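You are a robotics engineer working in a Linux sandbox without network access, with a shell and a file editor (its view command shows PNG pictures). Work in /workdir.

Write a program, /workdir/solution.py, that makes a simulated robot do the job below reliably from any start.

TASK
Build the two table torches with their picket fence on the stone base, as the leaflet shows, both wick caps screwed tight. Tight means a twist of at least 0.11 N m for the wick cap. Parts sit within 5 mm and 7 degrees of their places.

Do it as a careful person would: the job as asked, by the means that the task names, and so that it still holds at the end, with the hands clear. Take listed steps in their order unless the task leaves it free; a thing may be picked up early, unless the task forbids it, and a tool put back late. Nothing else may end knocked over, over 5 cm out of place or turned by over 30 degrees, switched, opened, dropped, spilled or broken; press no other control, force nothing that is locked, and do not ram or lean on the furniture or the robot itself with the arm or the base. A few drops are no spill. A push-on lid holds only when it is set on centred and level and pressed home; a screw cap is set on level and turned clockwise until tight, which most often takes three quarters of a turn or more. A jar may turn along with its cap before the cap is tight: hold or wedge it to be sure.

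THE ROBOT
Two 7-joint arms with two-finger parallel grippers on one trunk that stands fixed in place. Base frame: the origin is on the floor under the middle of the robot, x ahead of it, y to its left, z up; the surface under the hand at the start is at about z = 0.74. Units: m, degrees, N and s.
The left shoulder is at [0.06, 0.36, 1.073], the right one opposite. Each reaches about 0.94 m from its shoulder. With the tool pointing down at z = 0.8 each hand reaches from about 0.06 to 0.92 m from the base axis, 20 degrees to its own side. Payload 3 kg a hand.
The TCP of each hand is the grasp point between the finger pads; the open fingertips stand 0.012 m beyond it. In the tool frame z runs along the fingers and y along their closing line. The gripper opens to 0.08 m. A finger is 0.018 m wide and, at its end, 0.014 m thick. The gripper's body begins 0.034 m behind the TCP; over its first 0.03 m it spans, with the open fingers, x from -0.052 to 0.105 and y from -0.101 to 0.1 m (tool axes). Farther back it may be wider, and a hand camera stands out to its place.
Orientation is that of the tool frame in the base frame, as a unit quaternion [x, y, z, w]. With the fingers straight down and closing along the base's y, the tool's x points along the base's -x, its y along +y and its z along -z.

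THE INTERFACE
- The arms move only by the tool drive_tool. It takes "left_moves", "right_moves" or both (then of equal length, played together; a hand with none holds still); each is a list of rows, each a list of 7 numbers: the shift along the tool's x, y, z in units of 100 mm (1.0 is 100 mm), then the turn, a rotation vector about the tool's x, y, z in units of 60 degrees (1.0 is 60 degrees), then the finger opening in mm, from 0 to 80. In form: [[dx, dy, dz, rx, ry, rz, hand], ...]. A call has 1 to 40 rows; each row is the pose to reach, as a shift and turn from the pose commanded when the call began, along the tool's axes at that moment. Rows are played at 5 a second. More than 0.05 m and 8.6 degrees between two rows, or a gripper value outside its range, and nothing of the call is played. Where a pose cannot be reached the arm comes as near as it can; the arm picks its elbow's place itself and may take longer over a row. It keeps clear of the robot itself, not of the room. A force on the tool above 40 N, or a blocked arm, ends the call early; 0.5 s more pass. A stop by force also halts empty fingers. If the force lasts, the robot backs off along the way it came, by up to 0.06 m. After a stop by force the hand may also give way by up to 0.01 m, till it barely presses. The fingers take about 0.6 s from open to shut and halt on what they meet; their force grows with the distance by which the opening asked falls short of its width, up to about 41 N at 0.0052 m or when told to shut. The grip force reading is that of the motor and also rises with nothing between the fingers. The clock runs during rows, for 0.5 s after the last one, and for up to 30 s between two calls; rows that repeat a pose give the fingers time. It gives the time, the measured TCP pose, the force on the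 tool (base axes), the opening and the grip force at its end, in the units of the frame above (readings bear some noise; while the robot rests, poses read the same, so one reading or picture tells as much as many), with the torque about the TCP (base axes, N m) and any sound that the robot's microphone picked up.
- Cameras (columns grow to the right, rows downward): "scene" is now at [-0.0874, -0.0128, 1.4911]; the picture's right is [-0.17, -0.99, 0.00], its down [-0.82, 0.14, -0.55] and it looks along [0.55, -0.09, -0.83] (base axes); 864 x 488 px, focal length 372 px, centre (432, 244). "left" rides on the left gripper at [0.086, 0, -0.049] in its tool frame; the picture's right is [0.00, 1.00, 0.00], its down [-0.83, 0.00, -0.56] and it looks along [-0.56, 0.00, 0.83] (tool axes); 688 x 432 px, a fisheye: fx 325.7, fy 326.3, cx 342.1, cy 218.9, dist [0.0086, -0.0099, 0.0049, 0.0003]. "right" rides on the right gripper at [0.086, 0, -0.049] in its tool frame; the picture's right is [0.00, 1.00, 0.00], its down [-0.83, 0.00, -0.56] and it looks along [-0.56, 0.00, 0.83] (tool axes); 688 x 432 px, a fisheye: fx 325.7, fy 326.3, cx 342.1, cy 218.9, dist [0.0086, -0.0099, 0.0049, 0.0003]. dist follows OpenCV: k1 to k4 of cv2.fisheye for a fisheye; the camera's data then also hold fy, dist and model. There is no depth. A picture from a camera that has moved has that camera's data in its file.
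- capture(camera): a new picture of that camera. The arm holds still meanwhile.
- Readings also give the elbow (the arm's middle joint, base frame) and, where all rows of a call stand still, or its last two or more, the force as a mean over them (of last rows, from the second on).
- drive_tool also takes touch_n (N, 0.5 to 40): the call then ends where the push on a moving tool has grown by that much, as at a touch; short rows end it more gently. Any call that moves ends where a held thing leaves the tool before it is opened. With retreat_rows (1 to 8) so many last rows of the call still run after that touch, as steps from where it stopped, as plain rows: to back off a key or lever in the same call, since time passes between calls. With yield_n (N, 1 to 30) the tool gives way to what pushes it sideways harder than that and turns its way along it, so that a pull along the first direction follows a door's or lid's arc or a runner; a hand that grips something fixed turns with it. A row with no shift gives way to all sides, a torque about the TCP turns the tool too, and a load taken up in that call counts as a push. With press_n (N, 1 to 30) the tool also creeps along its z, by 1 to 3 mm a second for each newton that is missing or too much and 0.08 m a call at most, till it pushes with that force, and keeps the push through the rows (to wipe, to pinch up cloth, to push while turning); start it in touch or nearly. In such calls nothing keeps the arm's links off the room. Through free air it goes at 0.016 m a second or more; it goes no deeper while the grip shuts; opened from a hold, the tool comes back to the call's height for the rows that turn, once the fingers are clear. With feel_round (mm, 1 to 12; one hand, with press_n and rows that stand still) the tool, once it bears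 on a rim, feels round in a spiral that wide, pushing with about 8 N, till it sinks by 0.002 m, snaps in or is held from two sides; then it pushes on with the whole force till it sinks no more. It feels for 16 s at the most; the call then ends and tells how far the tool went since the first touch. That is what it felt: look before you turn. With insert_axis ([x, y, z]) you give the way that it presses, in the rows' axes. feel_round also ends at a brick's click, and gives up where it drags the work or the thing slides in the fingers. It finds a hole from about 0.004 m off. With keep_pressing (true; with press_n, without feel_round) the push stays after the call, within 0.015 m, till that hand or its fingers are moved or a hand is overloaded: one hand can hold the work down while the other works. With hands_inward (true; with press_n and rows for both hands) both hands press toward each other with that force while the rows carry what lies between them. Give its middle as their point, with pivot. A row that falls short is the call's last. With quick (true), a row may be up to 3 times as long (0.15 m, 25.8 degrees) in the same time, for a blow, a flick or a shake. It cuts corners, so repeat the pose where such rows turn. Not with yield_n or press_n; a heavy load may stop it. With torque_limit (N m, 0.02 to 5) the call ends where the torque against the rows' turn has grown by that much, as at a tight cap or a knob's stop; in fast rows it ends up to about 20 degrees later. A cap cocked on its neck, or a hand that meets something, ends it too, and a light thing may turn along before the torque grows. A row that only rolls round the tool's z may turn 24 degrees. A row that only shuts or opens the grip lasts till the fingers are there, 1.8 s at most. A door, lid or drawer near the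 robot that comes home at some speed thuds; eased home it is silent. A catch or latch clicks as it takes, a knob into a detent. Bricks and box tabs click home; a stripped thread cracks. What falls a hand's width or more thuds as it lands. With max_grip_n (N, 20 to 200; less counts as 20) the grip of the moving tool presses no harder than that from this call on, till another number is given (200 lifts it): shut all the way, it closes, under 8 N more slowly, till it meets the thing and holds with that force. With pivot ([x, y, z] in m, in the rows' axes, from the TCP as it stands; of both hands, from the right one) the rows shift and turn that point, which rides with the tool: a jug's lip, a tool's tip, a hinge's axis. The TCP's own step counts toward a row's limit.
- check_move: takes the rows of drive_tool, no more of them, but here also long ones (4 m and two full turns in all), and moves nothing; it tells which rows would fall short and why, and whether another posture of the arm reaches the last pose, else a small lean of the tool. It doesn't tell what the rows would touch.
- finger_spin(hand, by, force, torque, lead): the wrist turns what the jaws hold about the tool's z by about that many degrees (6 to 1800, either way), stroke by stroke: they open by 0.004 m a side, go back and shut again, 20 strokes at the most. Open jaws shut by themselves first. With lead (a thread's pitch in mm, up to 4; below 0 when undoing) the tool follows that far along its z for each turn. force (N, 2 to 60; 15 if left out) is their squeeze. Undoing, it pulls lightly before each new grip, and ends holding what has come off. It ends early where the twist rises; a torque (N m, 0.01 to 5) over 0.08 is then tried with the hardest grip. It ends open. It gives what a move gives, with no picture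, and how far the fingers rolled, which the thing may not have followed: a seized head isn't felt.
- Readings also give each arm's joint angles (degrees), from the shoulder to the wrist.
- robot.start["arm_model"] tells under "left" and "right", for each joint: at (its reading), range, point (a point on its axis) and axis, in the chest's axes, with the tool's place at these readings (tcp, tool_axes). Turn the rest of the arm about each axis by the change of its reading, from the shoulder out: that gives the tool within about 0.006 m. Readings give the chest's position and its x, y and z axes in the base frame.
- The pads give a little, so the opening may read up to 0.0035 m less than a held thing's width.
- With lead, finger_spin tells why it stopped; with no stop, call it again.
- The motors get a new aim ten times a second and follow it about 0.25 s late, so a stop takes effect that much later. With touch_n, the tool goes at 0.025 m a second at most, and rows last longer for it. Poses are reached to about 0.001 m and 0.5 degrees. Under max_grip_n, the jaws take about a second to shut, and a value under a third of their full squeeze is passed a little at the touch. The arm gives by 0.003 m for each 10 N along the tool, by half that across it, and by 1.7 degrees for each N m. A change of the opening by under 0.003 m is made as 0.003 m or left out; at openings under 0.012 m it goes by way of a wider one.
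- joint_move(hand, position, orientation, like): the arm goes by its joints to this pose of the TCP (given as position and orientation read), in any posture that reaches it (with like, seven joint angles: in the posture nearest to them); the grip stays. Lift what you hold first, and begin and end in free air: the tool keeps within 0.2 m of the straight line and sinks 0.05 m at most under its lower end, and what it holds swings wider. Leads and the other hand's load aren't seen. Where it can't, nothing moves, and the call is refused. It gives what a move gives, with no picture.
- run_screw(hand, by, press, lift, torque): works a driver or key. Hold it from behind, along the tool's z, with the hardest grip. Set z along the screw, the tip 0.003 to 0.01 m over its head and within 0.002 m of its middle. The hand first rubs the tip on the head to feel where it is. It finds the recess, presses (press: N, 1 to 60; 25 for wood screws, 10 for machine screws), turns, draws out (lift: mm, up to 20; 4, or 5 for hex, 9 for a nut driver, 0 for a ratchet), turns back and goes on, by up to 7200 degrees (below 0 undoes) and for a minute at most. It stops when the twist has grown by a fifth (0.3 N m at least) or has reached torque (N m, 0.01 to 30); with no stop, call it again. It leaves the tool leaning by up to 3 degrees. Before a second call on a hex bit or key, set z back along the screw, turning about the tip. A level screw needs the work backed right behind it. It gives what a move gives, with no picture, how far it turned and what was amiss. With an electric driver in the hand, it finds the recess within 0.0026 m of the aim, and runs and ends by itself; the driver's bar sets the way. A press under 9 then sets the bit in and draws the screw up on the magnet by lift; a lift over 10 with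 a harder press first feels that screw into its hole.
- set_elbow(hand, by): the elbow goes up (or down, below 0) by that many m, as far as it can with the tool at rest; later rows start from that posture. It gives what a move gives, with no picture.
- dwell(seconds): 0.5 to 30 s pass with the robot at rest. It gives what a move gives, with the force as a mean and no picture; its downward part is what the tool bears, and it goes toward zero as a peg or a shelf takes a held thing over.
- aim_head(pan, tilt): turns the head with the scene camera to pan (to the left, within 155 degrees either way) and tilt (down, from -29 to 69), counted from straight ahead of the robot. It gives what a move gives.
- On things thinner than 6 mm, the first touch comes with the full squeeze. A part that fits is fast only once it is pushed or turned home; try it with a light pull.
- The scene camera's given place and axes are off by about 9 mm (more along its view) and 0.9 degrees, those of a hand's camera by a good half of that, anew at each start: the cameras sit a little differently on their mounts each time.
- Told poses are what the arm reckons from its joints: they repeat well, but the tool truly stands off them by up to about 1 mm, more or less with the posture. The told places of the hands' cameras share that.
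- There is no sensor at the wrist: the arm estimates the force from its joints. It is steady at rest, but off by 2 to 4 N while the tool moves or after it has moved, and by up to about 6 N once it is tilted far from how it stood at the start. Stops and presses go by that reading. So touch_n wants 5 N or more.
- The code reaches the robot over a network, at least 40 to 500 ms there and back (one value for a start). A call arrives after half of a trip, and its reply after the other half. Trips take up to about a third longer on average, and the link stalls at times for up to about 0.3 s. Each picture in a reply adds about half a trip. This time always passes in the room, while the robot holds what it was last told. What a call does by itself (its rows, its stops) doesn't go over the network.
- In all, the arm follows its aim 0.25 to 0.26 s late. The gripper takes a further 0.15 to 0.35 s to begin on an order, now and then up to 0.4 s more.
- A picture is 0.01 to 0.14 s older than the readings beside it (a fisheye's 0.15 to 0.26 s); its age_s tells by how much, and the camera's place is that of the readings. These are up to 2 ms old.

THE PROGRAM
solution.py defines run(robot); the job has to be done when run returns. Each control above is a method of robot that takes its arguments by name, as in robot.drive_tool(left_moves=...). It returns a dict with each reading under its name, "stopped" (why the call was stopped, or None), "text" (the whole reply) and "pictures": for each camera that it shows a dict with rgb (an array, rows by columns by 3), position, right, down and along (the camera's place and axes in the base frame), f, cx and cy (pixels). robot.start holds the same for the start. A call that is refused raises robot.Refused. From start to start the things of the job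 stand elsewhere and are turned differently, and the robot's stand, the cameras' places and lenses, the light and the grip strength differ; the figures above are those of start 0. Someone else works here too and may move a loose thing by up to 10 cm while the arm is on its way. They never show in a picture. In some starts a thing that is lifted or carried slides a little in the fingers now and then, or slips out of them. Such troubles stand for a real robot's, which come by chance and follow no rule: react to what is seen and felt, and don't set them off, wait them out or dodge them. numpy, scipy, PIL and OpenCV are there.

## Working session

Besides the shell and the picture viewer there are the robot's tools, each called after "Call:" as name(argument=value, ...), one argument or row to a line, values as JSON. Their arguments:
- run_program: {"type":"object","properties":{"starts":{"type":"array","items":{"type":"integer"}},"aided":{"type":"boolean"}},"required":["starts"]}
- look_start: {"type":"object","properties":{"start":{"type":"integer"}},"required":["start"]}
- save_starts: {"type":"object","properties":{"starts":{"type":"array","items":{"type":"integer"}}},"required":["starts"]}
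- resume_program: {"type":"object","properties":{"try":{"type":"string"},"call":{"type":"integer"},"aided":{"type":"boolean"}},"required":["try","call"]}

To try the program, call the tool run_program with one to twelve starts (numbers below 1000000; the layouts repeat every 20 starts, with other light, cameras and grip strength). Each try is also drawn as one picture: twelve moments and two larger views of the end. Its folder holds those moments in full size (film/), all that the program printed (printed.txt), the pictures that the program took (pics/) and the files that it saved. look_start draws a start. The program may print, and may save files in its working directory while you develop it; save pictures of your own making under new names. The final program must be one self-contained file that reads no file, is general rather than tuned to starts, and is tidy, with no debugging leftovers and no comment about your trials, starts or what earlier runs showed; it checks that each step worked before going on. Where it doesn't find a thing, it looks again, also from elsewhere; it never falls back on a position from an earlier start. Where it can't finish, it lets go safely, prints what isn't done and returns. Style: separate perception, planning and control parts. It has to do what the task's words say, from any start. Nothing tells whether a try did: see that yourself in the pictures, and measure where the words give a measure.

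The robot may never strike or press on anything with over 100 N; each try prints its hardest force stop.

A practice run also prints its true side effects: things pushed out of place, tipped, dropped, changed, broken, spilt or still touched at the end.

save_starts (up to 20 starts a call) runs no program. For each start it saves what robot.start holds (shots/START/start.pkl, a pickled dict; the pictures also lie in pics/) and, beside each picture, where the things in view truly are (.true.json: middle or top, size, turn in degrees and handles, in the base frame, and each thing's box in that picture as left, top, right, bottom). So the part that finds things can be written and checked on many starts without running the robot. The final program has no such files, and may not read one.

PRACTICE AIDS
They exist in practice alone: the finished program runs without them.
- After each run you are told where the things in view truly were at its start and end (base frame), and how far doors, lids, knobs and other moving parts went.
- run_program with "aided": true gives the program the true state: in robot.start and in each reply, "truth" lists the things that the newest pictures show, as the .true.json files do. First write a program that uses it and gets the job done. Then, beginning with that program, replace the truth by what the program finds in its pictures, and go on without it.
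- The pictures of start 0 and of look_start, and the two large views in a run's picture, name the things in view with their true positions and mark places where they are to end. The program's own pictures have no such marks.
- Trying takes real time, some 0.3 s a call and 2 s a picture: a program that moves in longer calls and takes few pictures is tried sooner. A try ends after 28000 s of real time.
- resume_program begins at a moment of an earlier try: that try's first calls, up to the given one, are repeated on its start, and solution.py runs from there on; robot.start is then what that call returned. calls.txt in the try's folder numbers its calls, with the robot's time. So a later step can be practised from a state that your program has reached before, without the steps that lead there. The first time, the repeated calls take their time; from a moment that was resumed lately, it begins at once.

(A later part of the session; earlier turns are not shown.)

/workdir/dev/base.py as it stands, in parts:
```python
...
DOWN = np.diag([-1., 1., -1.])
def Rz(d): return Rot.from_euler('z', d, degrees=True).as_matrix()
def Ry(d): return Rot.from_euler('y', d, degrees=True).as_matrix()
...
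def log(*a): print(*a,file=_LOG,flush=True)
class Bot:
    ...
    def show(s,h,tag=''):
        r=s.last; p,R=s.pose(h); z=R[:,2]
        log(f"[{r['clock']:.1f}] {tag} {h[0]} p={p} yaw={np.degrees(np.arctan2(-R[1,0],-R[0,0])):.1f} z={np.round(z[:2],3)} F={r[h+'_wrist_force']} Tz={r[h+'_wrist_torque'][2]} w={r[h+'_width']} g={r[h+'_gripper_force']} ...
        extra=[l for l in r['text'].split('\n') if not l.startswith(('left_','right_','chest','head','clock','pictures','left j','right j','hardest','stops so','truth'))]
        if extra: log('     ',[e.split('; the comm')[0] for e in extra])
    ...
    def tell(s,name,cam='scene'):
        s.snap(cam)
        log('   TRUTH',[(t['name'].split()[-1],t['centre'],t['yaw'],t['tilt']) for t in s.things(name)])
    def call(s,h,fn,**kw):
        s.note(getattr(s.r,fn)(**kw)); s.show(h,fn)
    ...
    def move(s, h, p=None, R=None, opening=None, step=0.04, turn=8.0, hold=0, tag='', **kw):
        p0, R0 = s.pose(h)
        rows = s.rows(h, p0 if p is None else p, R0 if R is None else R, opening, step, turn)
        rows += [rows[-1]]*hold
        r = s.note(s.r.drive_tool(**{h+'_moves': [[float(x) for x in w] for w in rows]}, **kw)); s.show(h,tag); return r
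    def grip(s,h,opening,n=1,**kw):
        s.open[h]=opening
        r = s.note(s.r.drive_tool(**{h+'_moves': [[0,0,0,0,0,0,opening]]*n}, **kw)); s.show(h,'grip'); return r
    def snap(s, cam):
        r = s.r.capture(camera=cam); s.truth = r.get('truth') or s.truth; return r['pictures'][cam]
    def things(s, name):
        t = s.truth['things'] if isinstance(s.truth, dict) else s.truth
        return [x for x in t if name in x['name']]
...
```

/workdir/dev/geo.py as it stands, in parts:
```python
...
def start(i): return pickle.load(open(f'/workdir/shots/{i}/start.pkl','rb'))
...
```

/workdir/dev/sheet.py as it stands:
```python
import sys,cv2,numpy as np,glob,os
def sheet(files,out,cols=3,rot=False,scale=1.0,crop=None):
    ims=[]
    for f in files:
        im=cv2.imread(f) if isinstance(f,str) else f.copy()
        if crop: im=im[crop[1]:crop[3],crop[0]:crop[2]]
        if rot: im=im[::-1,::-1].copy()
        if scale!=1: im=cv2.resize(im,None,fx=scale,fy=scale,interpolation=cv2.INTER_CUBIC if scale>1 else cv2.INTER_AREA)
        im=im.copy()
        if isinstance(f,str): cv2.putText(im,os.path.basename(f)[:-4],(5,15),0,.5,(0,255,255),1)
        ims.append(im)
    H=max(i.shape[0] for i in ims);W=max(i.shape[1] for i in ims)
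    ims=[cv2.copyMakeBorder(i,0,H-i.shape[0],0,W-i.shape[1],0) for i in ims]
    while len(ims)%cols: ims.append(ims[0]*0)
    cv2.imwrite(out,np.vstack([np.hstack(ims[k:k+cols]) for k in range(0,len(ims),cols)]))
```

```bash
cd /workdir; cut -c1-330 runs/009_start10/log.txt | tail -n +7;  python3 -c "
import sys;sys.path.insert(0,'dev')
from sheet import *
fs=sorted(glob.glob('runs/009_start10/pics/*right.png'));print([os.path.basename(f)[:-4] for f in fs])
sheet(fs[:6],'view/a.png',3)"
```

```text
[190.2]  r p=[ 0.4255 -0.2855  1.0194] yaw=-0.1 z=[-0.002  0.   ] F=[0.1, -1.0, 0.1] Tz=0.01 w=0.0312 g=25.4
   TRUTH [('cap', [0.472, -0.141, 0.756], 149.0, 0), ('cap', [0.426, -0.286, 1.019], -84.0, 0)]
[193.3]  r p=[ 0.4996 -0.0404  1.0205] yaw=-0.1 z=[0.    0.002] F=[2.8, -1.8, -2.8] Tz=0.05 w=0.0312 g=26.3
   trim [([0.4, 0.4, -15.5], 0.16), ([-0.4, -0.7, 0.0], 0.11), ([-0.3, 0.3, 0.1], 0.47), ([-0.1, -0.4, 0.3], 0.47)]
   TRUTH [('cap', [0.472, -0.141, 0.756], 149.0, 0), ('cap', [0.501, -0.04, 1.004], -84.0, 1)]
[199.4] touch r p=[ 0.4997 -0.0388  0.9904] yaw=-0.1 z=[-0.    -0.006] F=[1.1, 0.8, -0.3] Tz=0.14 w=0.0312 g=25.8
      ['stopped in row 7 (right hand): the force on the tool changed by as much as was asked']
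  T [('basket', [0.5, -0.04, 0.91], 142.0, 0), ('cane', [0.499, -0.04, 0.818], -54.0, 0), ('canister', [0.5, -0.04, 0.943], -79.0, 0), ('cap', [0.5, -0.039, 0.99], -84.0, 0)]
[215.7] finger_spin r p=[ 0.5    -0.0401  0.9907] yaw=-30.3 z=[-0.001  0.002] F=[-0.1, -2.1, -0.6] Tz=0.28 w=0.0481 g=0.1
      ['fingers rolled: 150.0', 'strokes: 2']
  T [('basket', [0.499, -0.04, 0.91], 67.0, 0), ('cane', [0.499, -0.04, 0.818], -60.0, 0), ('canister', [0.498, -0.04, 0.944], 131.0, 0), ('cap', [0.498, -0.04, 0.99], 126.0, 0)]
[232.7] finger_spin r p=[ 0.5    -0.0401  0.9904] yaw=-60.5 z=[ 0.002 -0.001] F=[2.9, 0.2, -1.0] Tz=-0.03 w=0.0485 g=0.0
      ['fingers rolled: 150.0', 'strokes: 2']
  T [('basket', [0.501, -0.04, 0.91], -7.0, 0), ('cane', [0.5, -0.04, 0.818], -73.0, 0), ('canister', [0.502, -0.04, 0.944], -19.0, 0), ('cap', [0.502, -0.04, 0.99], -25.0, 0)]
[257.7] finger_spin r p=[ 0.4994 -0.0409  0.9903] yaw=-30.7 z=[0.007 0.002] F=[1.2, -1.3, -1.5] Tz=0.07 w=0.0485 g=0.0
      ['fingers rolled: 150.0', 'strokes: 3']
  T [('basket', [0.501, -0.04, 0.91], -134.0, 0), ('cane', [0.501, -0.04, 0.818], -103.0, 0), ('canister', [0.5, -0.04, 0.944], -170.0, 0), ('cap', [0.5, -0.04, 0.99], -175.0, 0)]
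[274.7] finger_spin r p=[ 0.4995 -0.0408  0.9901] yaw=-60.8 z=[ 0.011 -0.004] F=[1.1, -1.9, -1.9] Tz=-0.02 w=0.0483 g=0.1
      ['fingers rolled: 150.0', 'strokes: 2']
  T [('basket', [0.501, -0.041, 0.91], 178.0, 0), ('cane', [0.501, -0.04, 0.818], -105.0, 0), ('canister', [0.501, -0.042, 0.944], 40.0, 0), ('cap', [0.501, -0.042, 0.99], 35.0, 0)]
['165_right', '167_right', '170_right', '176_right', '178_right', '182_right', '186_right', '190_right', '194_right']
```

View /workdir/view/a.png

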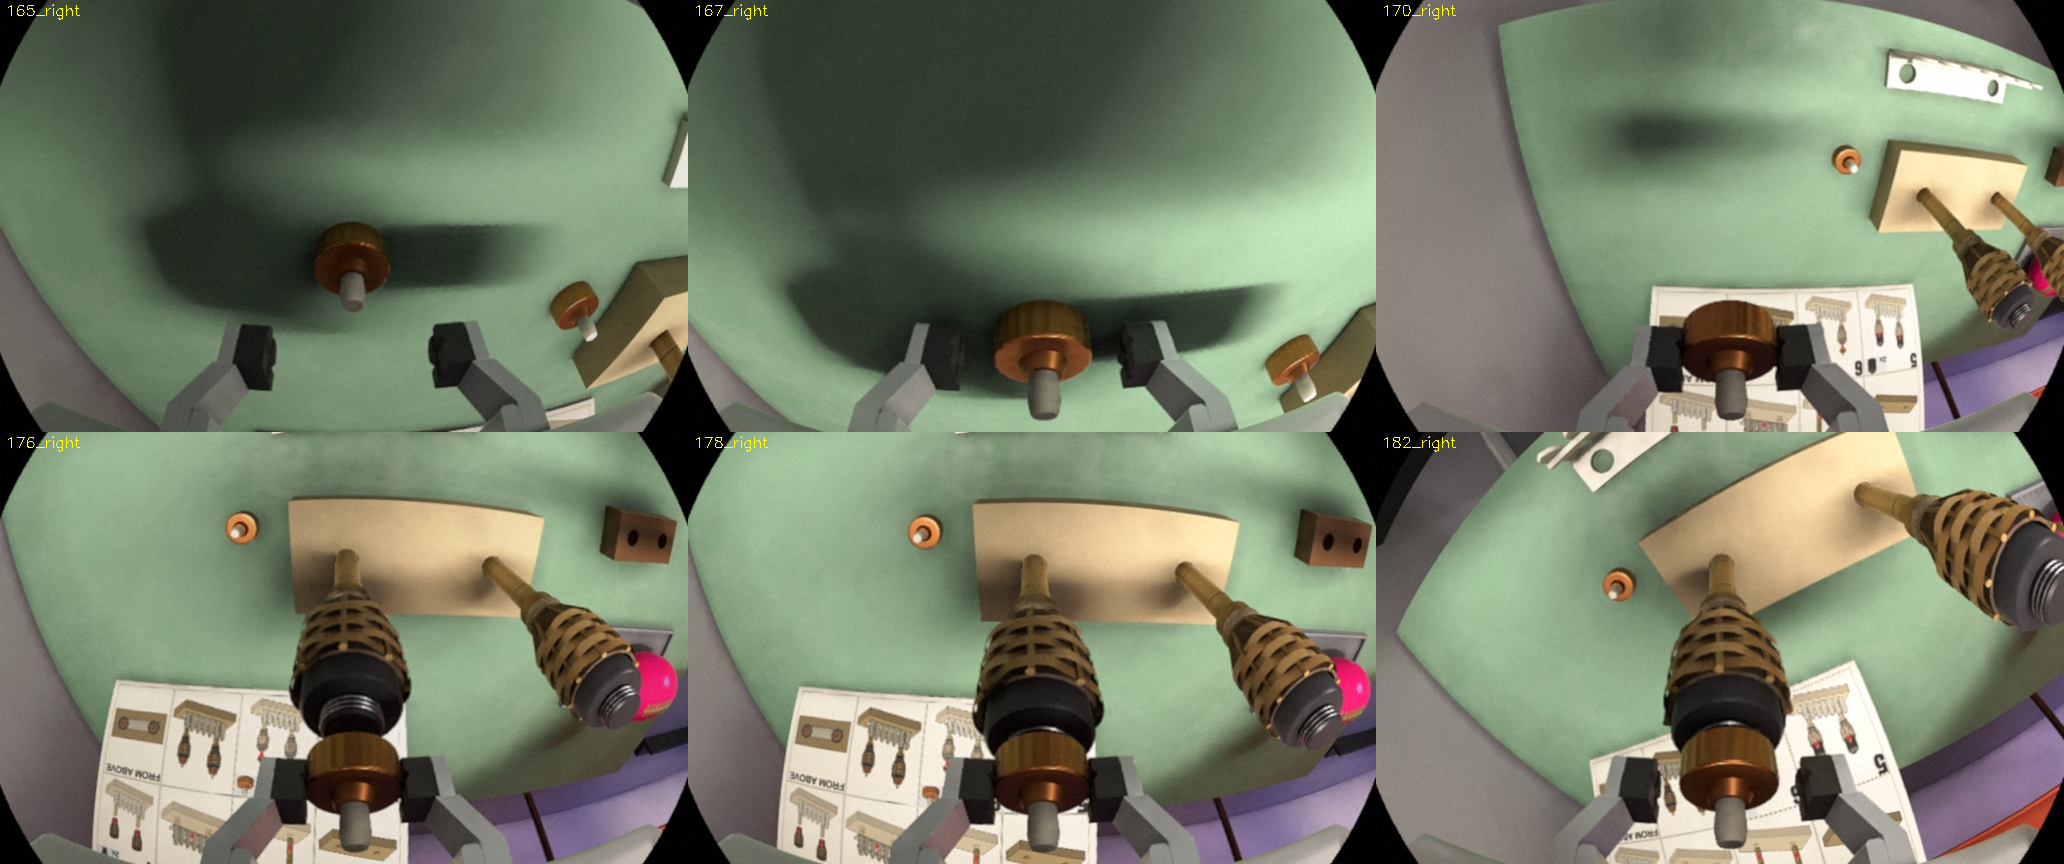

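```bash
cd /workdir
cat > dev/kin.py <<'EOF'
import numpy as np
from scipy.spatial.transform import Rotation as Rot
from scipy.optimize import least_squares
class Kin:
    def __init__(s,start,h):
        m=start['arm_model'][h]; C=np.array(start['chest axes']).T; o=np.array(start['chest position'])
        s.q0=np.array(m['at']); s.rng=np.array(m['range']); s.P=np.array(m['point'])@C.T+o; s.A=np.array(m['axis'])@C.T
        s.A/=np.linalg.norm(s.A,axis=1)[:,None]
        s.t=C@m['tcp']+o; s.R=Rot.from_matrix(C@np.array(m['tool_axes']).T).as_matrix()
    def fk(s,q):
        R=np.eye(3); t=np.zeros(3); pts=[]; ax=[]
        for i in range(7):
            pts.append(R@s.P[i]+t); ax.append(R@s.A[i])
            Ri=Rot.from_rotvec(s.A[i]*np.radians(q[i]-s.q0[i])).as_matrix()
            t=t+R@(s.P[i]-Ri@s.P[i]); R=R@Ri
        return R@s.t+t,R@s.R,np.array(pts),np.array(ax)
    def ik(s,p,R,q,w=1e-4):
        def f(x):
            t,Rr,_,_=s.fk(x); return np.r_[(t-p)*10,Rot.from_matrix(Rr@R.T).as_rotvec(),w*(x-q)]
        r=least_squares(f,np.clip(q,s.rng[:,0]+1,s.rng[:,1]-1),bounds=s.rng.T,x_scale=50); return r.x,np.linalg.norm(r.fun[:6])
EOF
python3 - <<'EOF'
import sys;sys.path.insert(0,'dev')
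from geo import *; from kin import *
exec(open('dev/base.py').read().split('_LOG')[0])
np.set_printoptions(precision=2,suppress=True)
k=Kin(start(10),'left')
for p in ([0.45,-0.09,0.965],[0.45,0.1,0.965],[0.6,-0.04,0.965],[0.75,-0.09,0.965]):
    print(p)
    for a in (0,-15):
        R=Rz(a)@Ry(-90)@DOWN
        for q in ([60,10,0,130,90,70,-60],[60,10,0,130,-90,70,60],[30,30,40,130,90,70,-60],[90,30,-40,130,90,70,-60]):
            x,e=k.ik(np.array(p),R,np.array(q,float)); pts=k.fk(x)[2]
            if e<1e-2: print('  ',a,np.round(x),'elbow',pts[3],'wrist',pts[4])
EOF
```

```text
[0.45, -0.09, 0.965]
   0 [123.  84. -63. 105. 128. -33. -33.] elbow [-0.05  0.05  1.07] wrist [ 0.24 -0.14  0.89]
   0 [  -8.   70.   75.  136. -160.  121.  119.] elbow [0.37 0.32 1.16] wrist [ 0.24 -0.01  1.01]
   0 [123.  84. -63. 105. 128. -33. -32.] elbow [-0.05  0.05  1.07] wrist [ 0.24 -0.14  0.89]
   0 [123.  84. -63. 105. 128. -33. -33.] elbow [-0.05  0.05  1.07] wrist [ 0.24 -0.14  0.89]
   -15 [128.  81. -61. 131.  65. -33.  33.] elbow [-0.08  0.06  1.08] wrist [0.26 0.01 0.89]
[0.45, 0.1, 0.965]
[0.6, -0.04, 0.965]
   0 [109.  99. -72. 103. 114. -16. -10.] elbow [0.03 0.04 1.  ] wrist [ 0.39 -0.06  0.88]
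   0 [109.  98. -71. 104. 111. -16.  -8.] elbow [0.03 0.04 1.  ] wrist [ 0.39 -0.05  0.88]
   0 [109.  99. -72. 103. 116. -16. -12.] elbow [0.03 0.04 1.  ] wrist [ 0.39 -0.06  0.88]
[0.75, -0.09, 0.965]
   0 [  -3.   67.   59.   90. -162.   76.  119.] elbow [0.37 0.31 1.16] wrist [ 0.54 -0.01  1.01]
```

```bash
cd /workdir; cat >> dev/kin.py <<'EOF'
    def sweep(s,p,R,q7s,n=8,seed=0):
        rg=np.random.default_rng(seed); out=[]
        for q7 in q7s:
            found=[]
            for _ in range(n):
                q=np.r_[rg.uniform(s.rng[:6,0],s.rng[:6,1]),q7]
                for it in range(40):
                    t,Rr,P,A=s.fk(q); e=np.r_[p-t,0.3*Rot.from_matrix(R@Rr.T).as_rotvec()]
                    if np.linalg.norm(e)<1e-4: break
                    J=np.vstack([np.cross(A,t-P).T,0.3*A.T])[:,:6]
                    d=np.degrees(np.linalg.solve(J.T@J+1e-4*np.eye(6),J.T@e)); q[:6]+=d*min(1,40/np.abs(d).max())
                else: continue
                q[:6]=(q[:6]+180)%360-180
                if (q>=s.rng[:,0]).all() and (q<=s.rng[:,1]).all() and not any(np.abs(q-f).max()<1 for f in found): found.append(q)
            out+=found
        return out
EOF
python3 - <<'EOF'
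import sys;sys.path.insert(0,'dev')
from geo import *; from kin import *
exec(open('dev/base.py').read().split('_LOG')[0])
np.set_printoptions(precision=2,suppress=True)
k=Kin(start(10),'left')
for p,a in (([0.45,-0.09,0.965],0),([0.45,0.1,0.965],-30),([0.45,0.1,0.965],-90)):
    print(p,a)
    R=Rz(a)@Ry(-90)@DOWN
    for x in k.sweep(np.array(p),R,range(-205,119,20),n=14):
        pts=k.fk(x)[2]
        if abs(x[0])<110 and pts[3][2]>0.9: print('  ',np.round(x),'elbow',pts[3],'wrist',pts[4])
EOF
```

```text
[0.45, -0.09, 0.965] 0
   [  87.   23.  -22.  129. -107.   72. -205.] elbow [0.1  0.17 1.34] wrist [ 0.24 -0.05  1.04]
   [ -44.  -70.  101.  129.  -73.   23. -205.] elbow [-0.1   0.09  1.17] wrist [ 0.24 -0.05  1.04]
   [ -93.  -23.  158.  129. -107.   72. -205.] elbow [0.1  0.17 1.34] wrist [ 0.24 -0.05  1.04]
   [-55. -90. 111. 102. 144. -30. -45.] elbow [-0.06  0.06  1.04] wrist [ 0.24 -0.15  0.9 ]
   [-39. -95.  99. 136. -15.   5. 115.] elbow [-0.13  0.1   1.03] wrist [ 0.24 -0.01  1.  ]
[0.45, 0.1, 0.965] -30
   [ -43.  -42.   95.  163. -160.   62. -145.] elbow [-0.04  0.15  1.3 ] wrist [0.25 0.16 1.04]
   [ -40.  -64.  101.  161. -156.   54. -125.] elbow [-0.11  0.11  1.2 ] wrist [0.23 0.14 1.02]
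   [ -35.  -85.  107.  159. -156.   46. -105.] elbow [-0.15  0.11  1.08] wrist [0.23 0.13 0.99]
   [ 102.  -93. -111.  161.  156.   55.   95.] elbow [0.2  0.65 1.03] wrist [0.31 0.28 0.97]
   [-78.  93.  69. 161. 156.  55.  95.] elbow [0.2  0.65 1.03] wrist [0.31 0.28 0.97]
   [-72.  71.  76. 163. 160.  63. 115.] elbow [0.23 0.62 1.16] wrist [0.31 0.27 1.  ]
   [ 108.  -71. -104.  163.  160.   63.  115.] elbow [0.23 0.62 1.16] wrist [0.31 0.27 1.  ]
[0.45, 0.1, 0.965] -90
   [  88.   47.  -78.  150.  124.  126. -145.] elbow [0.15 0.12 1.28] wrist [0.4  0.31 1.04]
   [ -92.  -47.  102.  150.  124.  126. -145.] elbow [0.15 0.12 1.28] wrist [0.4  0.31 1.04]
   [ -75.   69.   82.  150.   56.   28. -145.] elbow [0.22 0.63 1.18] wrist [0.4  0.31 1.04]
   [ 105.  -69.  -98.  150.   56.   28. -145.] elbow [0.22 0.63 1.18] wrist [0.4  0.31 1.04]
   [  95.   72.  -79.  154.  153.  142. -125.] elbow [0.12 0.05 1.15] wrist [0.38 0.31 1.02]
   [ -78.   84.   80.  154.   27.   17. -125.] elbow [0.21 0.65 1.09] wrist [0.38 0.31 1.02]
   [ -85.  -72.  101.  154.  153.  142. -125.] elbow [0.12 0.05 1.15] wrist [0.38 0.31 1.02]
   [ 102.  -84. -100.  154.   27.   17. -125.] elbow [0.21 0.65 1.09] wrist [0.38 0.31 1.02]
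   [ -80.   93.   75.  155.   -1.   15. -105.] elbow [0.19 0.66 1.04] wrist [0.37 0.31 0.99]
   [ 100.  -93. -105.  155.   -1.   15. -105.] elbow [0.19 0.66 1.04] wrist [0.37 0.31 0.99]
   [ -60.   90.   70.  121. -160.  -32.   55.] elbow [0.29 0.59 1.04] wrist [0.52 0.31 0.91]
```

```bash
cd /workdir; cat > dev/kin.py <<'EOF'
import numpy as np
from scipy.spatial.transform import Rotation as Rot

def turn(axis, rad):
    x, y, z = axis
    k = np.array([[0, -z, y], [z, 0, -x], [-y, x, 0]])
    return np.eye(3) + np.sin(rad) * k + (1 - np.cos(rad)) * k @ k

def cross(a, b):
    return np.array([a[1] * b[2] - a[2] * b[1], a[2] * b[0] - a[0] * b[2], a[0] * b[1] - a[1] * b[0]])

def angle_about(axis, u, v):
    return np.arctan2(axis @ cross(u, v), u @ v - (axis @ u) * (axis @ v))

def two_turns(a, b, u, v):
    """All (s, t) with turn(a, s) @ turn(b, t) @ u = v."""
    c, n = a @ b, cross(a, b)
    p = (c * (b @ u) - a @ v) / (c * c - 1)
    q = (c * (a @ v) - b @ u) / (c * c - 1)
    rest = (u @ u - p * p - q * q - 2 * p * q * c) / (n @ n)
    if rest < 0:
        return []
    mids = [p * a + q * b + sign * np.sqrt(rest) * n for sign in (1, -1)]
    return [(angle_about(a, m, v), angle_about(b, u, m)) for m in mids]

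class Kin:
    def __init__(s,start,h):
        m=start['arm_model'][h]; C=np.array(start['chest axes']).T; o=np.array(start['chest position'])
        s.q0=np.array(m['at']); s.rng=np.array(m['range']); s.P=np.array(m['point'])@C.T+o; s.A=np.array(m['axis'])@C.T
        s.A/=np.linalg.norm(s.A,axis=1)[:,None]
        s.t=C@m['tcp']+o; s.R=Rot.from_matrix(C@np.array(m['tool_axes']).T).as_matrix()
    def fk(s,q):
        R=np.eye(3); t=np.zeros(3); pts=[]; ax=[]
        for i in range(7):
            pts.append(R@s.P[i]+t); ax.append(R@s.A[i])
            Ri=turn(s.A[i],np.radians(q[i]-s.q0[i]))
            t=t+R@(s.P[i]-Ri@s.P[i]); R=R@Ri
        return R@s.t+t,R@s.R,np.array(pts),np.array(ax)
    def ik7(s,p,R,q7):
        A,P=s.A,s.P; G=R@s.R.T; d7=np.radians(q7-s.q0[6]); R7=turn(A[6],d7)
        S=R7@(G.T@(P[0]-p)+s.t-P[6])+P[6]-P[4]
        u,v=P[0]-P[3],P[4]-P[3]; ax=A[3]
        up,vp=u-ax*(ax@u),v-ax*(ax@v)
        c=(u@u+v@v-2*(ax@u)*(ax@v)-S@S)/(2*np.linalg.norm(up)*np.linalg.norm(vp))
        if abs(c)>1: return []
        out=[]
        for sg in (1,-1):
            d4=-(angle_about(ax,u,v)+sg*np.arccos(c)); R4=turn(ax,d4)
            for m6,m5 in two_turns(A[5],A[4],R4.T@u-v,S):
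                Rs=G@(R4@turn(A[4],-m5)@turn(A[5],-m6)@R7).T
                for d1,d2 in two_turns(A[0],A[1],A[2],Rs@A[2]):
                    d3=angle_about(A[2],A[1],(turn(A[0],d1)@turn(A[1],d2)).T@Rs@A[1])
                    q=s.q0+np.degrees([d1,d2,d3,d4,-m5,-m6,d7])
                    mid=s.rng.mean(1); q=(q-mid+180)%360-180+mid
                    if (q>=s.rng[:,0]).all() and (q<=s.rng[:,1]).all(): out.append(q)
        return out
    def margin(s,q): return min((q-s.rng[:,0]).min(),(s.rng[:,1]-q).min())
EOF
python3 - <<'EOF'
import sys;sys.path.insert(0,'dev')
from geo import *; from kin import *
exec(open('dev/base.py').read().split('_LOG')[0])
np.set_printoptions(precision=2,suppress=True)
k=Kin(start(10),'left')
def fam(p,a,pitch=0):
    R=Rz(a)@Ry(-90+pitch)@DOWN; sols=[]
    for q7 in np.arange(-206,117,3):
        for x in k.ik7(np.array(p),R,q7):
            t,Rr,pts,_=k.fk(x); assert np.linalg.norm(t-p)<2e-3
            e=pts[3]
            if e[2]>1.08 and e[0]>0.0 and abs(x[0])<125 and x[1]>-20: sols.append((k.margin(x),x,e,pts[4]))
    for side in (0,1):
        ss=[s for s in sols if (s[2][1]>0.36)==side]
        if ss:
            m,x,e,w=max(ss,key=lambda s:min(s[0],20)+30*s[2][2]); print('  ',p,a,'m%.0f'%m,np.round(x).astype(int).tolist(),'elbow',e,'wrist',w)
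print('right torch')
for p in ([0.45,-0.09,0.965],[0.45,-0.04,0.965],[0.6,-0.04,0.965],[0.75,-0.09,0.965]):
    for a in (10,0,-15): fam(p,a)
print('left torch')
for p in ([0.45,0.1,0.965],[0.6,0.1,0.965],[0.75,0.05,0.965]):
    for a in (0,-30,-60,-90,-110): fam(p,a)
EOF
```

```text
right torch
   [0.45, -0.09, 0.965] 10 m2 [-3, 78, 76, 130, -162, 133, 115] elbow [0.38 0.3  1.12] wrist [ 0.23 -0.05  1.  ]
   [0.45, -0.09, 0.965] 0 m6 [107, 28, -43, 129, -102, 63, -203] elbow [0.05 0.15 1.32] wrist [ 0.24 -0.06  1.05]
   [0.45, -0.09, 0.965] -15 m21 [119, 31, -58, 134, -121, 53, -188] elbow [0.03 0.15 1.32] wrist [ 0.25 -0.02  1.05]
   [0.45, -0.04, 0.965] 10 m3 [90, 21, -26, 132, -98, 76, -206] elbow [0.09 0.18 1.34] wrist [ 0.24 -0.04  1.04]
   [0.45, -0.04, 0.965] 0 m12 [122, 31, -60, 137, -103, 56, -197] elbow [0.02 0.15 1.32] wrist [ 0.24 -0.01  1.05]
   [0.45, -0.04, 0.965] -15 m21 [114, 21, -55, 142, -128, 61, -188] elbow [0.06 0.19 1.35] wrist [0.25 0.03 1.05]
   [0.6, -0.04, 0.965] 10 m3 [83, 35, -37, 115, -104, 58, -206] elbow [0.14 0.13 1.29] wrist [ 0.39 -0.04  1.04]
   [0.6, -0.04, 0.965] 0 m21 [105, 53, -66, 117, -109, 35, -188] elbow [0.06 0.08 1.24] wrist [ 0.39 -0.03  1.05]
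   [0.6, -0.04, 0.965] -15 m20 [71, 26, -28, 124, -144, 56, -188] elbow [0.17 0.18 1.32] wrist [0.4  0.03 1.05]
   [0.75, -0.09, 0.965] 10 m4 [0, 72, 62, 85, -159, 86, 115] elbow [0.37 0.29 1.14] wrist [ 0.53 -0.05  1.  ]
   [0.75, -0.09, 0.965] 0 m6 [73, 60, -50, 82, -104, 32, -203] elbow [0.21 0.09 1.19] wrist [ 0.54 -0.06  1.05]
   [0.75, -0.09, 0.965] -15 m21 [59, 49, -29, 86, -143, 38, -188] elbow [0.24 0.14 1.23] wrist [ 0.55 -0.02  1.05]
left torch
   [0.45, 0.1, 0.965] 0 m17 [-46, -16, 101, 157, -121, 66, -188] elbow [0.05 0.23 1.37] wrist [0.24 0.11 1.05]
   [0.45, 0.1, 0.965] 0 m3 [-35, 20, 83, 161, -135, 93, -206] elbow [0.2  0.36 1.37] wrist [0.24 0.14 1.04]
   [0.45, 0.1, 0.965] -30 m6 [-74, 81, 73, 162, 158, 59, 106] elbow [0.22 0.64 1.1 ] wrist [0.31 0.28 0.99]
   [0.45, 0.1, 0.965] -60 m13 [114, -4, -96, 161, 135, 73, -170] elbow [0.15 0.36 1.39] wrist [0.33 0.27 1.05]
   [0.45, 0.1, 0.965] -60 m17 [-73, 40, 85, 157, 128, 48, -191] elbow [0.2  0.53 1.31] wrist [0.36 0.29 1.05]
   [0.45, 0.1, 0.965] -90 m27 [-11, 11, 20, 147, 96, 84, -158] elbow [0.2  0.36 1.37] wrist [0.42 0.31 1.05]
   [0.45, 0.1, 0.965] -90 m27 [-63, 32, 72, 147, 84, 59, -158] elbow [0.22 0.5  1.33] wrist [0.42 0.31 1.05]
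   [0.45, 0.1, 0.965] -110 m40 [57, 29, -52, 134, 90, 115, -155] elbow [0.22 0.23 1.33] wrist [0.49 0.31 1.04]
   [0.45, 0.1, 0.965] -110 m39 [-16, 20, 24, 135, 74, 89, -152] elbow [0.24 0.38 1.34] wrist [0.48 0.31 1.04]
   [0.6, 0.1, 0.965] 0 m21 [75, 20, -40, 137, -137, 61, -188] elbow [0.15 0.21 1.35] wrist [0.39 0.11 1.05]
   [0.6, 0.1, 0.965] -30 m3 [-62, 78, 77, 137, 161, 46, 115] elbow [0.28 0.6  1.12] wrist [0.46 0.27 1.  ]
   [0.6, 0.1, 0.965] -60 m33 [23, 17, -9, 136, 131, 74, -158] elbow [0.22 0.31 1.35] wrist [0.47 0.26 1.05]
   [0.6, 0.1, 0.965] -60 m38 [-16, 20, 29, 135, 126, 65, -164] elbow [0.24 0.37 1.35] wrist [0.48 0.27 1.05]
   [0.6, 0.1, 0.965] -90 m54 [30, 30, -25, 120, 103, 96, -146] elbow [0.27 0.28 1.31] wrist [0.55 0.31 1.04]
   [0.6, 0.1, 0.965] -90 m54 [-39, 39, 50, 120, 77, 64, -146] elbow [0.29 0.46 1.29] wrist [0.55 0.31 1.04]
   [0.6, 0.1, 0.965] -110 m45 [50, 54, -56, 105, 109, 130, -140] elbow [0.3  0.19 1.22] wrist [0.62 0.31 1.03]
   [0.6, 0.1, 0.965] -110 m61 [-9, 38, 17, 105, 71, 92, -140] elbow [0.32 0.38 1.28] wrist [0.62 0.31 1.03]
   [0.75, 0.05, 0.965] 0 m21 [63, 42, -38, 103, -134, 43, -188] elbow [0.22 0.15 1.26] wrist [0.54 0.06 1.05]
   [0.75, 0.05, 0.965] -30 m0 [-25, 50, 53, 105, 164, 43, -206] elbow [0.34 0.41 1.24] wrist [0.59 0.19 1.04]
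   [0.75, 0.05, 0.965] -60 m36 [15, 37, 0, 102, 128, 62, -149] elbow [0.31 0.29 1.28] wrist [0.61 0.21 1.04]
   [0.75, 0.05, 0.965] -60 m49 [-15, 44, 37, 100, 115, 46, -158] elbow [0.33 0.38 1.25] wrist [0.62 0.21 1.05]
   [0.75, 0.05, 0.965] -90 m49 [21, 50, -17, 83, 106, 91, -131] elbow [0.34 0.28 1.22] wrist [0.68 0.26 1.02]
   [0.75, 0.05, 0.965] -90 m44 [-15, 55, 35, 83, 74, 66, -131] elbow [0.36 0.39 1.2 ] wrist [0.68 0.26 1.02]
   [0.75, 0.05, 0.965] -110 m32 [-3, 67, 20, 55, 67, 93, -119] elbow [0.38 0.35 1.13] wrist [0.75 0.27 1.01]
   [0.75, 0.05, 0.965] -110 m28 [-11, 71, 38, 56, 51, 87, -116] elbow [0.38 0.37 1.12] wrist [0.75 0.27 1.  ]
```

```bash
cd /workdir
sed -i 's|w={r\[h+._width.\]} g={r\[h+._gripper_force.\]}")|w={r[h+"_width"]} g={r[h+"_gripper_force"]}"+(f" j={np.round(r[h+"_joint angles"]).astype(int).tolist()} e={np.round(r[h+"_elbow"],2)}" if "J" in tag or "joint" in tag else ""))|' dev/base.py
cat dev/base.py dev/kin.py > solution.py; cat >> solution.py <<'EOF'
def run(robot):
    b = Bot(robot); L='left'; Rr='right'
    h=np.array([0.5005,0.0995]); x,y=0.426,-0.286
    def tt():
        b.snap(Rr); b.snap(L)
        log('  T',[(t['name'].split()[-1],t['centre'],t['yaw'],t['tilt']) for t in b.things('') if np.hypot(t['centre'][0]-h[0],t['centre'][1]-h[1])<0.02])
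    b.move(Rr,[0.5,-0.04,1.04]); b.move(Rr,[x,y,1.04],DOWN,55); b.move(Rr,[x,y,0.8]); b.move(Rr,[x,y,0.760],step=0.01); b.grip(Rr,0,2)
    b.move(Rr,[x,y,1.03],step=0.02); b.tell('cap',Rr)
    b.move(L,[0.47,0.22,1.02],Rz(-90)@DOWN,60,tag='J')
    H=Rz(-90)@Ry(-90)@DOWN
    b.move(L,[0.49,0.19,1.0],Rz(-90)@Ry(-45)@DOWN,tag='J')
    b.move(L,[0.5,0.17,0.966],H,tag='J'); b.snap(L)
    b.move(L,[h[0],h[1]+0.04,0.966],H,56,tag='J'); b.snap(L)
    b.move(L,[h[0],h[1]+0.003,0.9655],H,step=0.005,touch_n=6,tag='J'); b.snap(L)
    b.grip(L,0,2); b.snap('scene'); tt()
    b.move(Rr,[0.47,-0.05,1.04]); b.snap(Rr); b.move(Rr,[*h,1.03],tag='J'); b.move(Rr,[*h,1.008]); tt()
    b.move(Rr,[*h,0.975],step=0.002,touch_n=5,tag='touch'); tt()
    for k in range(4):
        b.call(Rr,'finger_spin',hand=Rr,by=180,torque=0.15,lead=3,force=20); b.show(L); tt()
EOF
```

```text
(no output)
```

Call:
resume_program(
  try="008_start10",
  call=131,
  aided=true,
)

```text
start 10: the program ran to its end; ended at 285 s after 40 calls; force stops 0; side effects: tt can0 is still touched; picture: runs/010_start10/film.png
truly, at the start (base frame, m): small picket fence middle [0.365, 0.051, 0.779], turned -83.0 degrees; bamboo cane middle [0.436, 0.358, 0.816], turned -83.0 degrees; torch basket middle [0.486, 0.212, 0.784], turned 98.0 degrees; torch canister middle [0.492, -0.368, 0.773], turned 122.0 degrees; bamboo cane middle [0.444, 0.294, 0.816], turned -83.0 degrees; torch basket middle [0.351, 0.243, 0.784], turned -12.0 degrees; torch canister middle [0.571, -0.171, 0.773], turned -79.0 degrees; wick cap middle [0.472, -0.141, 0.756], turned 149.0 degrees; wick cap middle [0.426, -0.286, 0.756], turned -84.0 degrees; leaflet middle [0.776, -0.177, 0.873], turned -92.0 degrees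; pink rugby ball middle [0.65, 0.41, 0.796], turned -87.0 degrees; cane holder middle [0.44, 0.326, 0.755], turned -83.0 degrees; torch base stone middle [0.5, 0.03, 0.758], turned -90.0 degrees
truly, at the end (base frame, m): small picket fence middle [0.357, -0.013, 0.779], turned -87.0 degrees; bamboo cane middle [0.5, 0.1, 0.818], turned -53.0 degrees; torch basket middle [0.5, -0.04, 0.91], turned 142.0 degrees; torch canister middle [0.501, 0.1, 0.944], turned 122.0 degrees; bamboo cane middle [0.499, -0.04, 0.818], turned -54.0 degrees; torch basket middle [0.5, 0.101, 0.91], turned 33.0 degrees; torch canister middle [0.499, -0.04, 0.944], turned -79.0 degrees; wick cap middle [0.472, -0.141, 0.756], turned 149.0 degrees; wick cap middle [0.501, 0.1, 0.985], turned -83.0 degrees; torch base stone middle [0.5, 0.03, 0.758], turned -90.0 degrees; cane holder middle [0.44, 0.326, 0.755], turned -83.0 degrees; pink rugby ball middle [0.65, 0.41, 0.796], turned -87.0 degrees; leaflet middle [0.776, -0.177, 0.873], turned -92.0 degrees
```

```bash
cd /workdir; cut -c1-330 runs/010_start10/log.txt | tail -n +7;  python3 -c "
import sys;sys.path.insert(0,'dev')
from sheet import *
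fs=sorted(glob.glob('runs/010_start10/pics/*.png'));print([os.path.basename(f)[:-4] for f in fs])
fl=[f for f in fs if 'left.' in f]; fr=[f for f in fs if 'right.' in f]
sheet([fl[1],fl[5],fl[-1],fr[2],fr[3],fr[-1]],'view/a.png',3,True)"
```

```text
   TRUTH [('cap', [0.472, -0.141, 0.756], 149.0, 0), ('cap', [0.426, -0.285, 1.027], -84.0, 0)]
[191.6] J l p=[0.4702 0.2199 1.02  ] yaw=-90.2 z=[-0.003  0.   ] F=[-2.8, 2.5, 1.0] Tz=0.12 w=0.0597 g=0.0 j=[28, -16, -9, 144, -3, 52, -69] e=[0.06 0.38 1.4 ]
[193.6] J l p=[0.4902 0.1896 1.0007] yaw=-89.8 z=[ 0.002 -0.709] F=[-1.9, 3.4, 0.7] Tz=-0.08 w=0.0597 g=0.1 j=[40, -10, -30, 145, 55, 50, -120] e=[0.1  0.38 1.4 ]
[195.6] J l p=[0.4999 0.17   0.9654] yaw=-123.7 z=[-0.002 -1.   ] F=[-0.5, 3.1, -1.3] Tz=0.13 w=0.0597 g=0.2 j=[34, 19, -37, 139, 93, 100, -154] e=[0.22 0.31 1.35]
[197.4] J l p=[0.5006 0.1404 0.9657] yaw=26.5 z=[-0.002 -1.   ] F=[-1.3, 3.8, 0.2] Tz=0.0 w=0.0557 g=0.0 j=[35, 18, -34, 139, 97, 98, -154] e=[0.22 0.3  1.35]
[200.0] J l p=[0.5005 0.1017 0.9653] yaw=135.1 z=[ 0.005 -1.   ] F=[-0.6, 3.1, 1.3] Tz=0.0 w=0.0557 g=0.0 j=[38, 18, -31, 139, 102, 95, -154] e=[0.22 0.29 1.35]
[202.4] grip l p=[0.5004 0.102  0.9654] yaw=-179.8 z=[ 0.006 -1.   ] F=[-0.6, 3.4, 1.1] Tz=0.01 w=0.0409 g=26.1
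  T [('cane', [0.5, 0.1, 0.818], -53.0, 0), ('canister', [0.501, 0.1, 0.944], 122.0, 0), ('basket', [0.5, 0.1, 0.91], 33.0, 0)]
[205.9]  r p=[ 0.4703 -0.0507  1.039 ] yaw=-0.2 z=[0.    0.002] F=[-0.5, -0.4, -0.6] Tz=0.11 w=0.0312 g=26.1
[207.7] J r p=[0.5011 0.0991 1.0303] yaw=-0.2 z=[0.    0.002] F=[2.7, -1.1, -1.8] Tz=0.25 w=0.0312 g=26.3 j=[25, 19, 24, 102, -8, 61, 52] e=[ 0.2  -0.26  1.35]
[209.3]  r p=[0.5002 0.1006 1.0072] yaw=-0.2 z=[0.    0.002] F=[1.3, -1.2, -2.5] Tz=0.2 w=0.0312 g=26.3
  T [('cane', [0.5, 0.1, 0.818], -53.0, 0), ('canister', [0.501, 0.099, 0.944], 122.0, 0), ('basket', [0.5, 0.1, 0.91], 33.0, 0), ('cap', [0.5, 0.1, 1.004], -84.0, 0)]
[212.8] touch r p=[0.5006 0.1004 0.9936] yaw=-0.2 z=[0.    0.002] F=[1.5, 0.1, -1.4] Tz=0.19 w=0.0312 g=26.3
      ['stopped in row 10 (right hand): the force on the tool changed by as much as was asked']
  T [('cane', [0.5, 0.1, 0.818], -53.0, 0), ('canister', [0.501, 0.1, 0.943], 122.0, 0), ('basket', [0.5, 0.1, 0.91], 33.0, 0), ('cap', [0.501, 0.1, 0.99], -84.0, 0)]
[230.1] finger_spin r p=[0.5021 0.0997 0.9927] yaw=-0.3 z=[-0.002  0.002] F=[0.0, -2.4, -0.6] Tz=0.26 w=0.0479 g=0.1
      ['fingers rolled: 180.0', 'strokes: 2']
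[230.1]  l p=[0.5004 0.1031 0.9653] yaw=108.6 z=[ 0.005 -1.   ] F=[-1.2, 4.7, 0.8] Tz=0.02 w=0.0407 g=25.7
      ['fingers rolled: 180.0', 'strokes: 2']
  T [('cane', [0.5, 0.1, 0.818], -53.0, 0), ('canister', [0.501, 0.101, 0.943], 122.0, 1), ('basket', [0.5, 0.101, 0.91], 33.0, 1), ('cap', [0.501, 0.101, 0.989], 96.0, 1)]
[248.0] finger_spin r p=[0.5009 0.0996 0.9918] yaw=-0.2 z=[0.002 0.002] F=[0.8, -3.1, -1.7] Tz=0.21 w=0.0477 g=0.1
      ['fingers rolled: 180.0', 'strokes: 2']
[248.0]  l p=[0.5005 0.1033 0.9654] yaw=135.1 z=[ 0.004 -1.   ] F=[0.1, 6.6, 2.2] Tz=-0.11 w=0.0407 g=25.6
      ['fingers rolled: 180.0', 'strokes: 2']
  T [('cane', [0.5, 0.1, 0.818], -53.0, 1), ('canister', [0.501, 0.101, 0.944], 122.0, 0), ('basket', [0.5, 0.101, 0.91], 33.0, 0), ('cap', [0.501, 0.101, 0.988], -83.0, 0)]
[266.3] finger_spin r p=[0.5006 0.0993 0.9905] yaw=-0.1 z=[0.004 0.01 ] F=[0.8, -2.8, -1.9] Tz=0.23 w=0.0477 g=0.0
      ['fingers rolled: 180.0', 'strokes: 2']
[266.3]  l p=[0.5003 0.1032 0.9654] yaw=116.7 z=[ 0.006 -1.   ] F=[-0.3, 6.0, 2.2] Tz=-0.12 w=0.0407 g=26.0
      ['fingers rolled: 180.0', 'strokes: 2']
  T [('cane', [0.5, 0.1, 0.818], -53.0, 0), ('canister', [0.501, 0.101, 0.944], 122.0, 0), ('basket', [0.5, 0.101, 0.91], 33.0, 0), ('cap', [0.501, 0.101, 0.986], 97.0, 0)]
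[284.7] finger_spin r p=[0.5011 0.099  0.9898] yaw=-0.2 z=[0.    0.012] F=[2.7, -1.7, -2.0] Tz=0.08 w=0.0477 g=0.1
      ['fingers rolled: 180.0', 'strokes: 2']
[284.7]  l p=[0.5002 0.1029 0.9654] yaw=135.1 z=[ 0.004 -1.   ] F=[-1.4, 3.9, 1.7] Tz=-0.09 w=0.0407 g=26.0
      ['fingers rolled: 180.0', 'strokes: 2']
  T [('cane', [0.5, 0.1, 0.818], -53.0, 0), ('canister', [0.501, 0.1, 0.944], 122.0, 0), ('basket', [0.5, 0.101, 0.91], 33.0, 0), ('cap', [0.501, 0.1, 0.985], -83.0, 0)]
['167_right', '172_left', '174_left', '176_left', '178_scene', '179_right', '180_left', '182_right', '185_right', '186_left', '188_right', '189_left', '193_right', '194_left', '197_right', '198_left', '201_right', '202_left', '205_right', '206_left']
```

View /workdir/view/a.png

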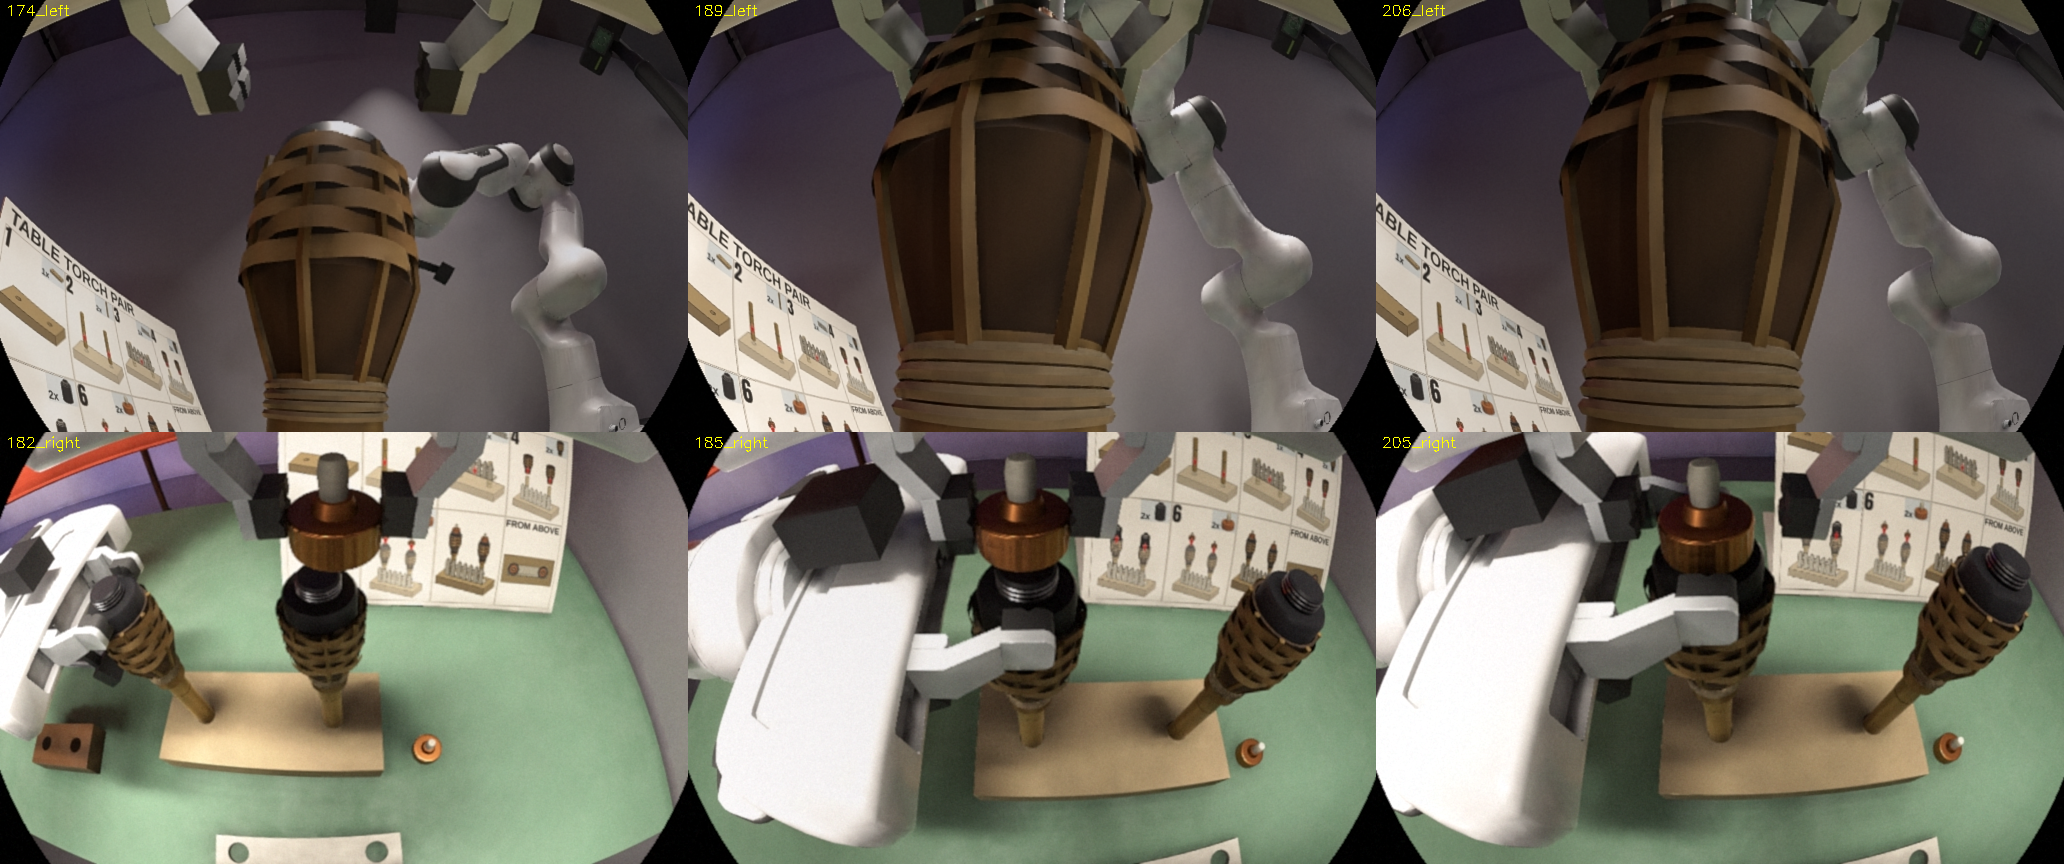

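```bash
cd /workdir; tail -3 runs/010_start10/calls.txt; cat dev/base.py dev/kin.py > solution.py; cat >> solution.py <<'EOF'
def run(robot):
    b = Bot(robot); L='left'; Rr='right'; b.open[L]=0
    h=np.array([0.5005,0.0995])
    def tt():
        b.snap(Rr)
        log('  T',[(t['name'].split()[-1],t['centre'],t['yaw'],t['tilt']) for t in b.things('wick')+b.things('canister') if np.hypot(t['centre'][0]-h[0],t['centre'][1]-h[1])<0.02])
    for by,tq in ((90,0.15),(90,0.15),(180,0.15),(180,0.15),(60,0.15),(60,0.25)):
        b.call(Rr,'finger_spin',hand=Rr,by=by,torque=tq,lead=2.5,force=20); log('   L',b.last['left_wrist_torque'],b.last['left_wrist_force']); tt()
    log(b.last['text'])
EOF
```

```text
169 284.7 s finger_spin
170 284.9 s capture
171 285.2 s capture
```

Call:
resume_program(
  try="010_start10",
  call=169,
  aided=true,
)

```text
start 10: the program ran to its end; ended at 424 s after 12 calls; force stops 0; side effects: tt can0 is still touched; picture: runs/011_start10/film.png
truly, at the start (base frame, m): small picket fence middle [0.365, 0.051, 0.779], turned -83.0 degrees; bamboo cane middle [0.436, 0.358, 0.816], turned -83.0 degrees; torch basket middle [0.486, 0.212, 0.784], turned 98.0 degrees; torch canister middle [0.492, -0.368, 0.773], turned 122.0 degrees; bamboo cane middle [0.444, 0.294, 0.816], turned -83.0 degrees; torch basket middle [0.351, 0.243, 0.784], turned -12.0 degrees; torch canister middle [0.571, -0.171, 0.773], turned -79.0 degrees; wick cap middle [0.472, -0.141, 0.756], turned 149.0 degrees; wick cap middle [0.426, -0.286, 0.756], turned -84.0 degrees; leaflet middle [0.776, -0.177, 0.873], turned -92.0 degrees; pink rugby ball middle [0.65, 0.41, 0.796], turned -87.0 degrees; cane holder middle [0.44, 0.326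, 0.755], turned -83.0 degrees; torch base stone middle [0.5, 0.03, 0.758], turned -90.0 degrees
truly, at the end (base frame, m): small picket fence middle [0.357, -0.013, 0.779], turned -87.0 degrees; bamboo cane middle [0.5, 0.1, 0.818], turned -54.0 degrees; torch basket middle [0.5, -0.04, 0.91], turned 142.0 degrees; torch canister middle [0.501, 0.1, 0.944], turned 121.0 degrees; bamboo cane middle [0.499, -0.04, 0.818], turned -54.0 degrees; torch basket middle [0.501, 0.1, 0.91], turned 32.0 degrees; torch canister middle [0.499, -0.04, 0.944], turned -79.0 degrees; wick cap middle [0.472, -0.141, 0.756], turned 149.0 degrees; wick cap middle [0.501, 0.099, 0.983], turned -85.0 degrees; torch base stone middle [0.5, 0.03, 0.758], turned -90.0 degrees; cane holder middle [0.44, 0.326, 0.755], turned -83.0 degrees; pink rugby ball middle [0.65, 0.41, 0.796], turned -87.0 degrees; leaflet middle [0.776, -0.177, 0.873], turned -92.0 degrees
```

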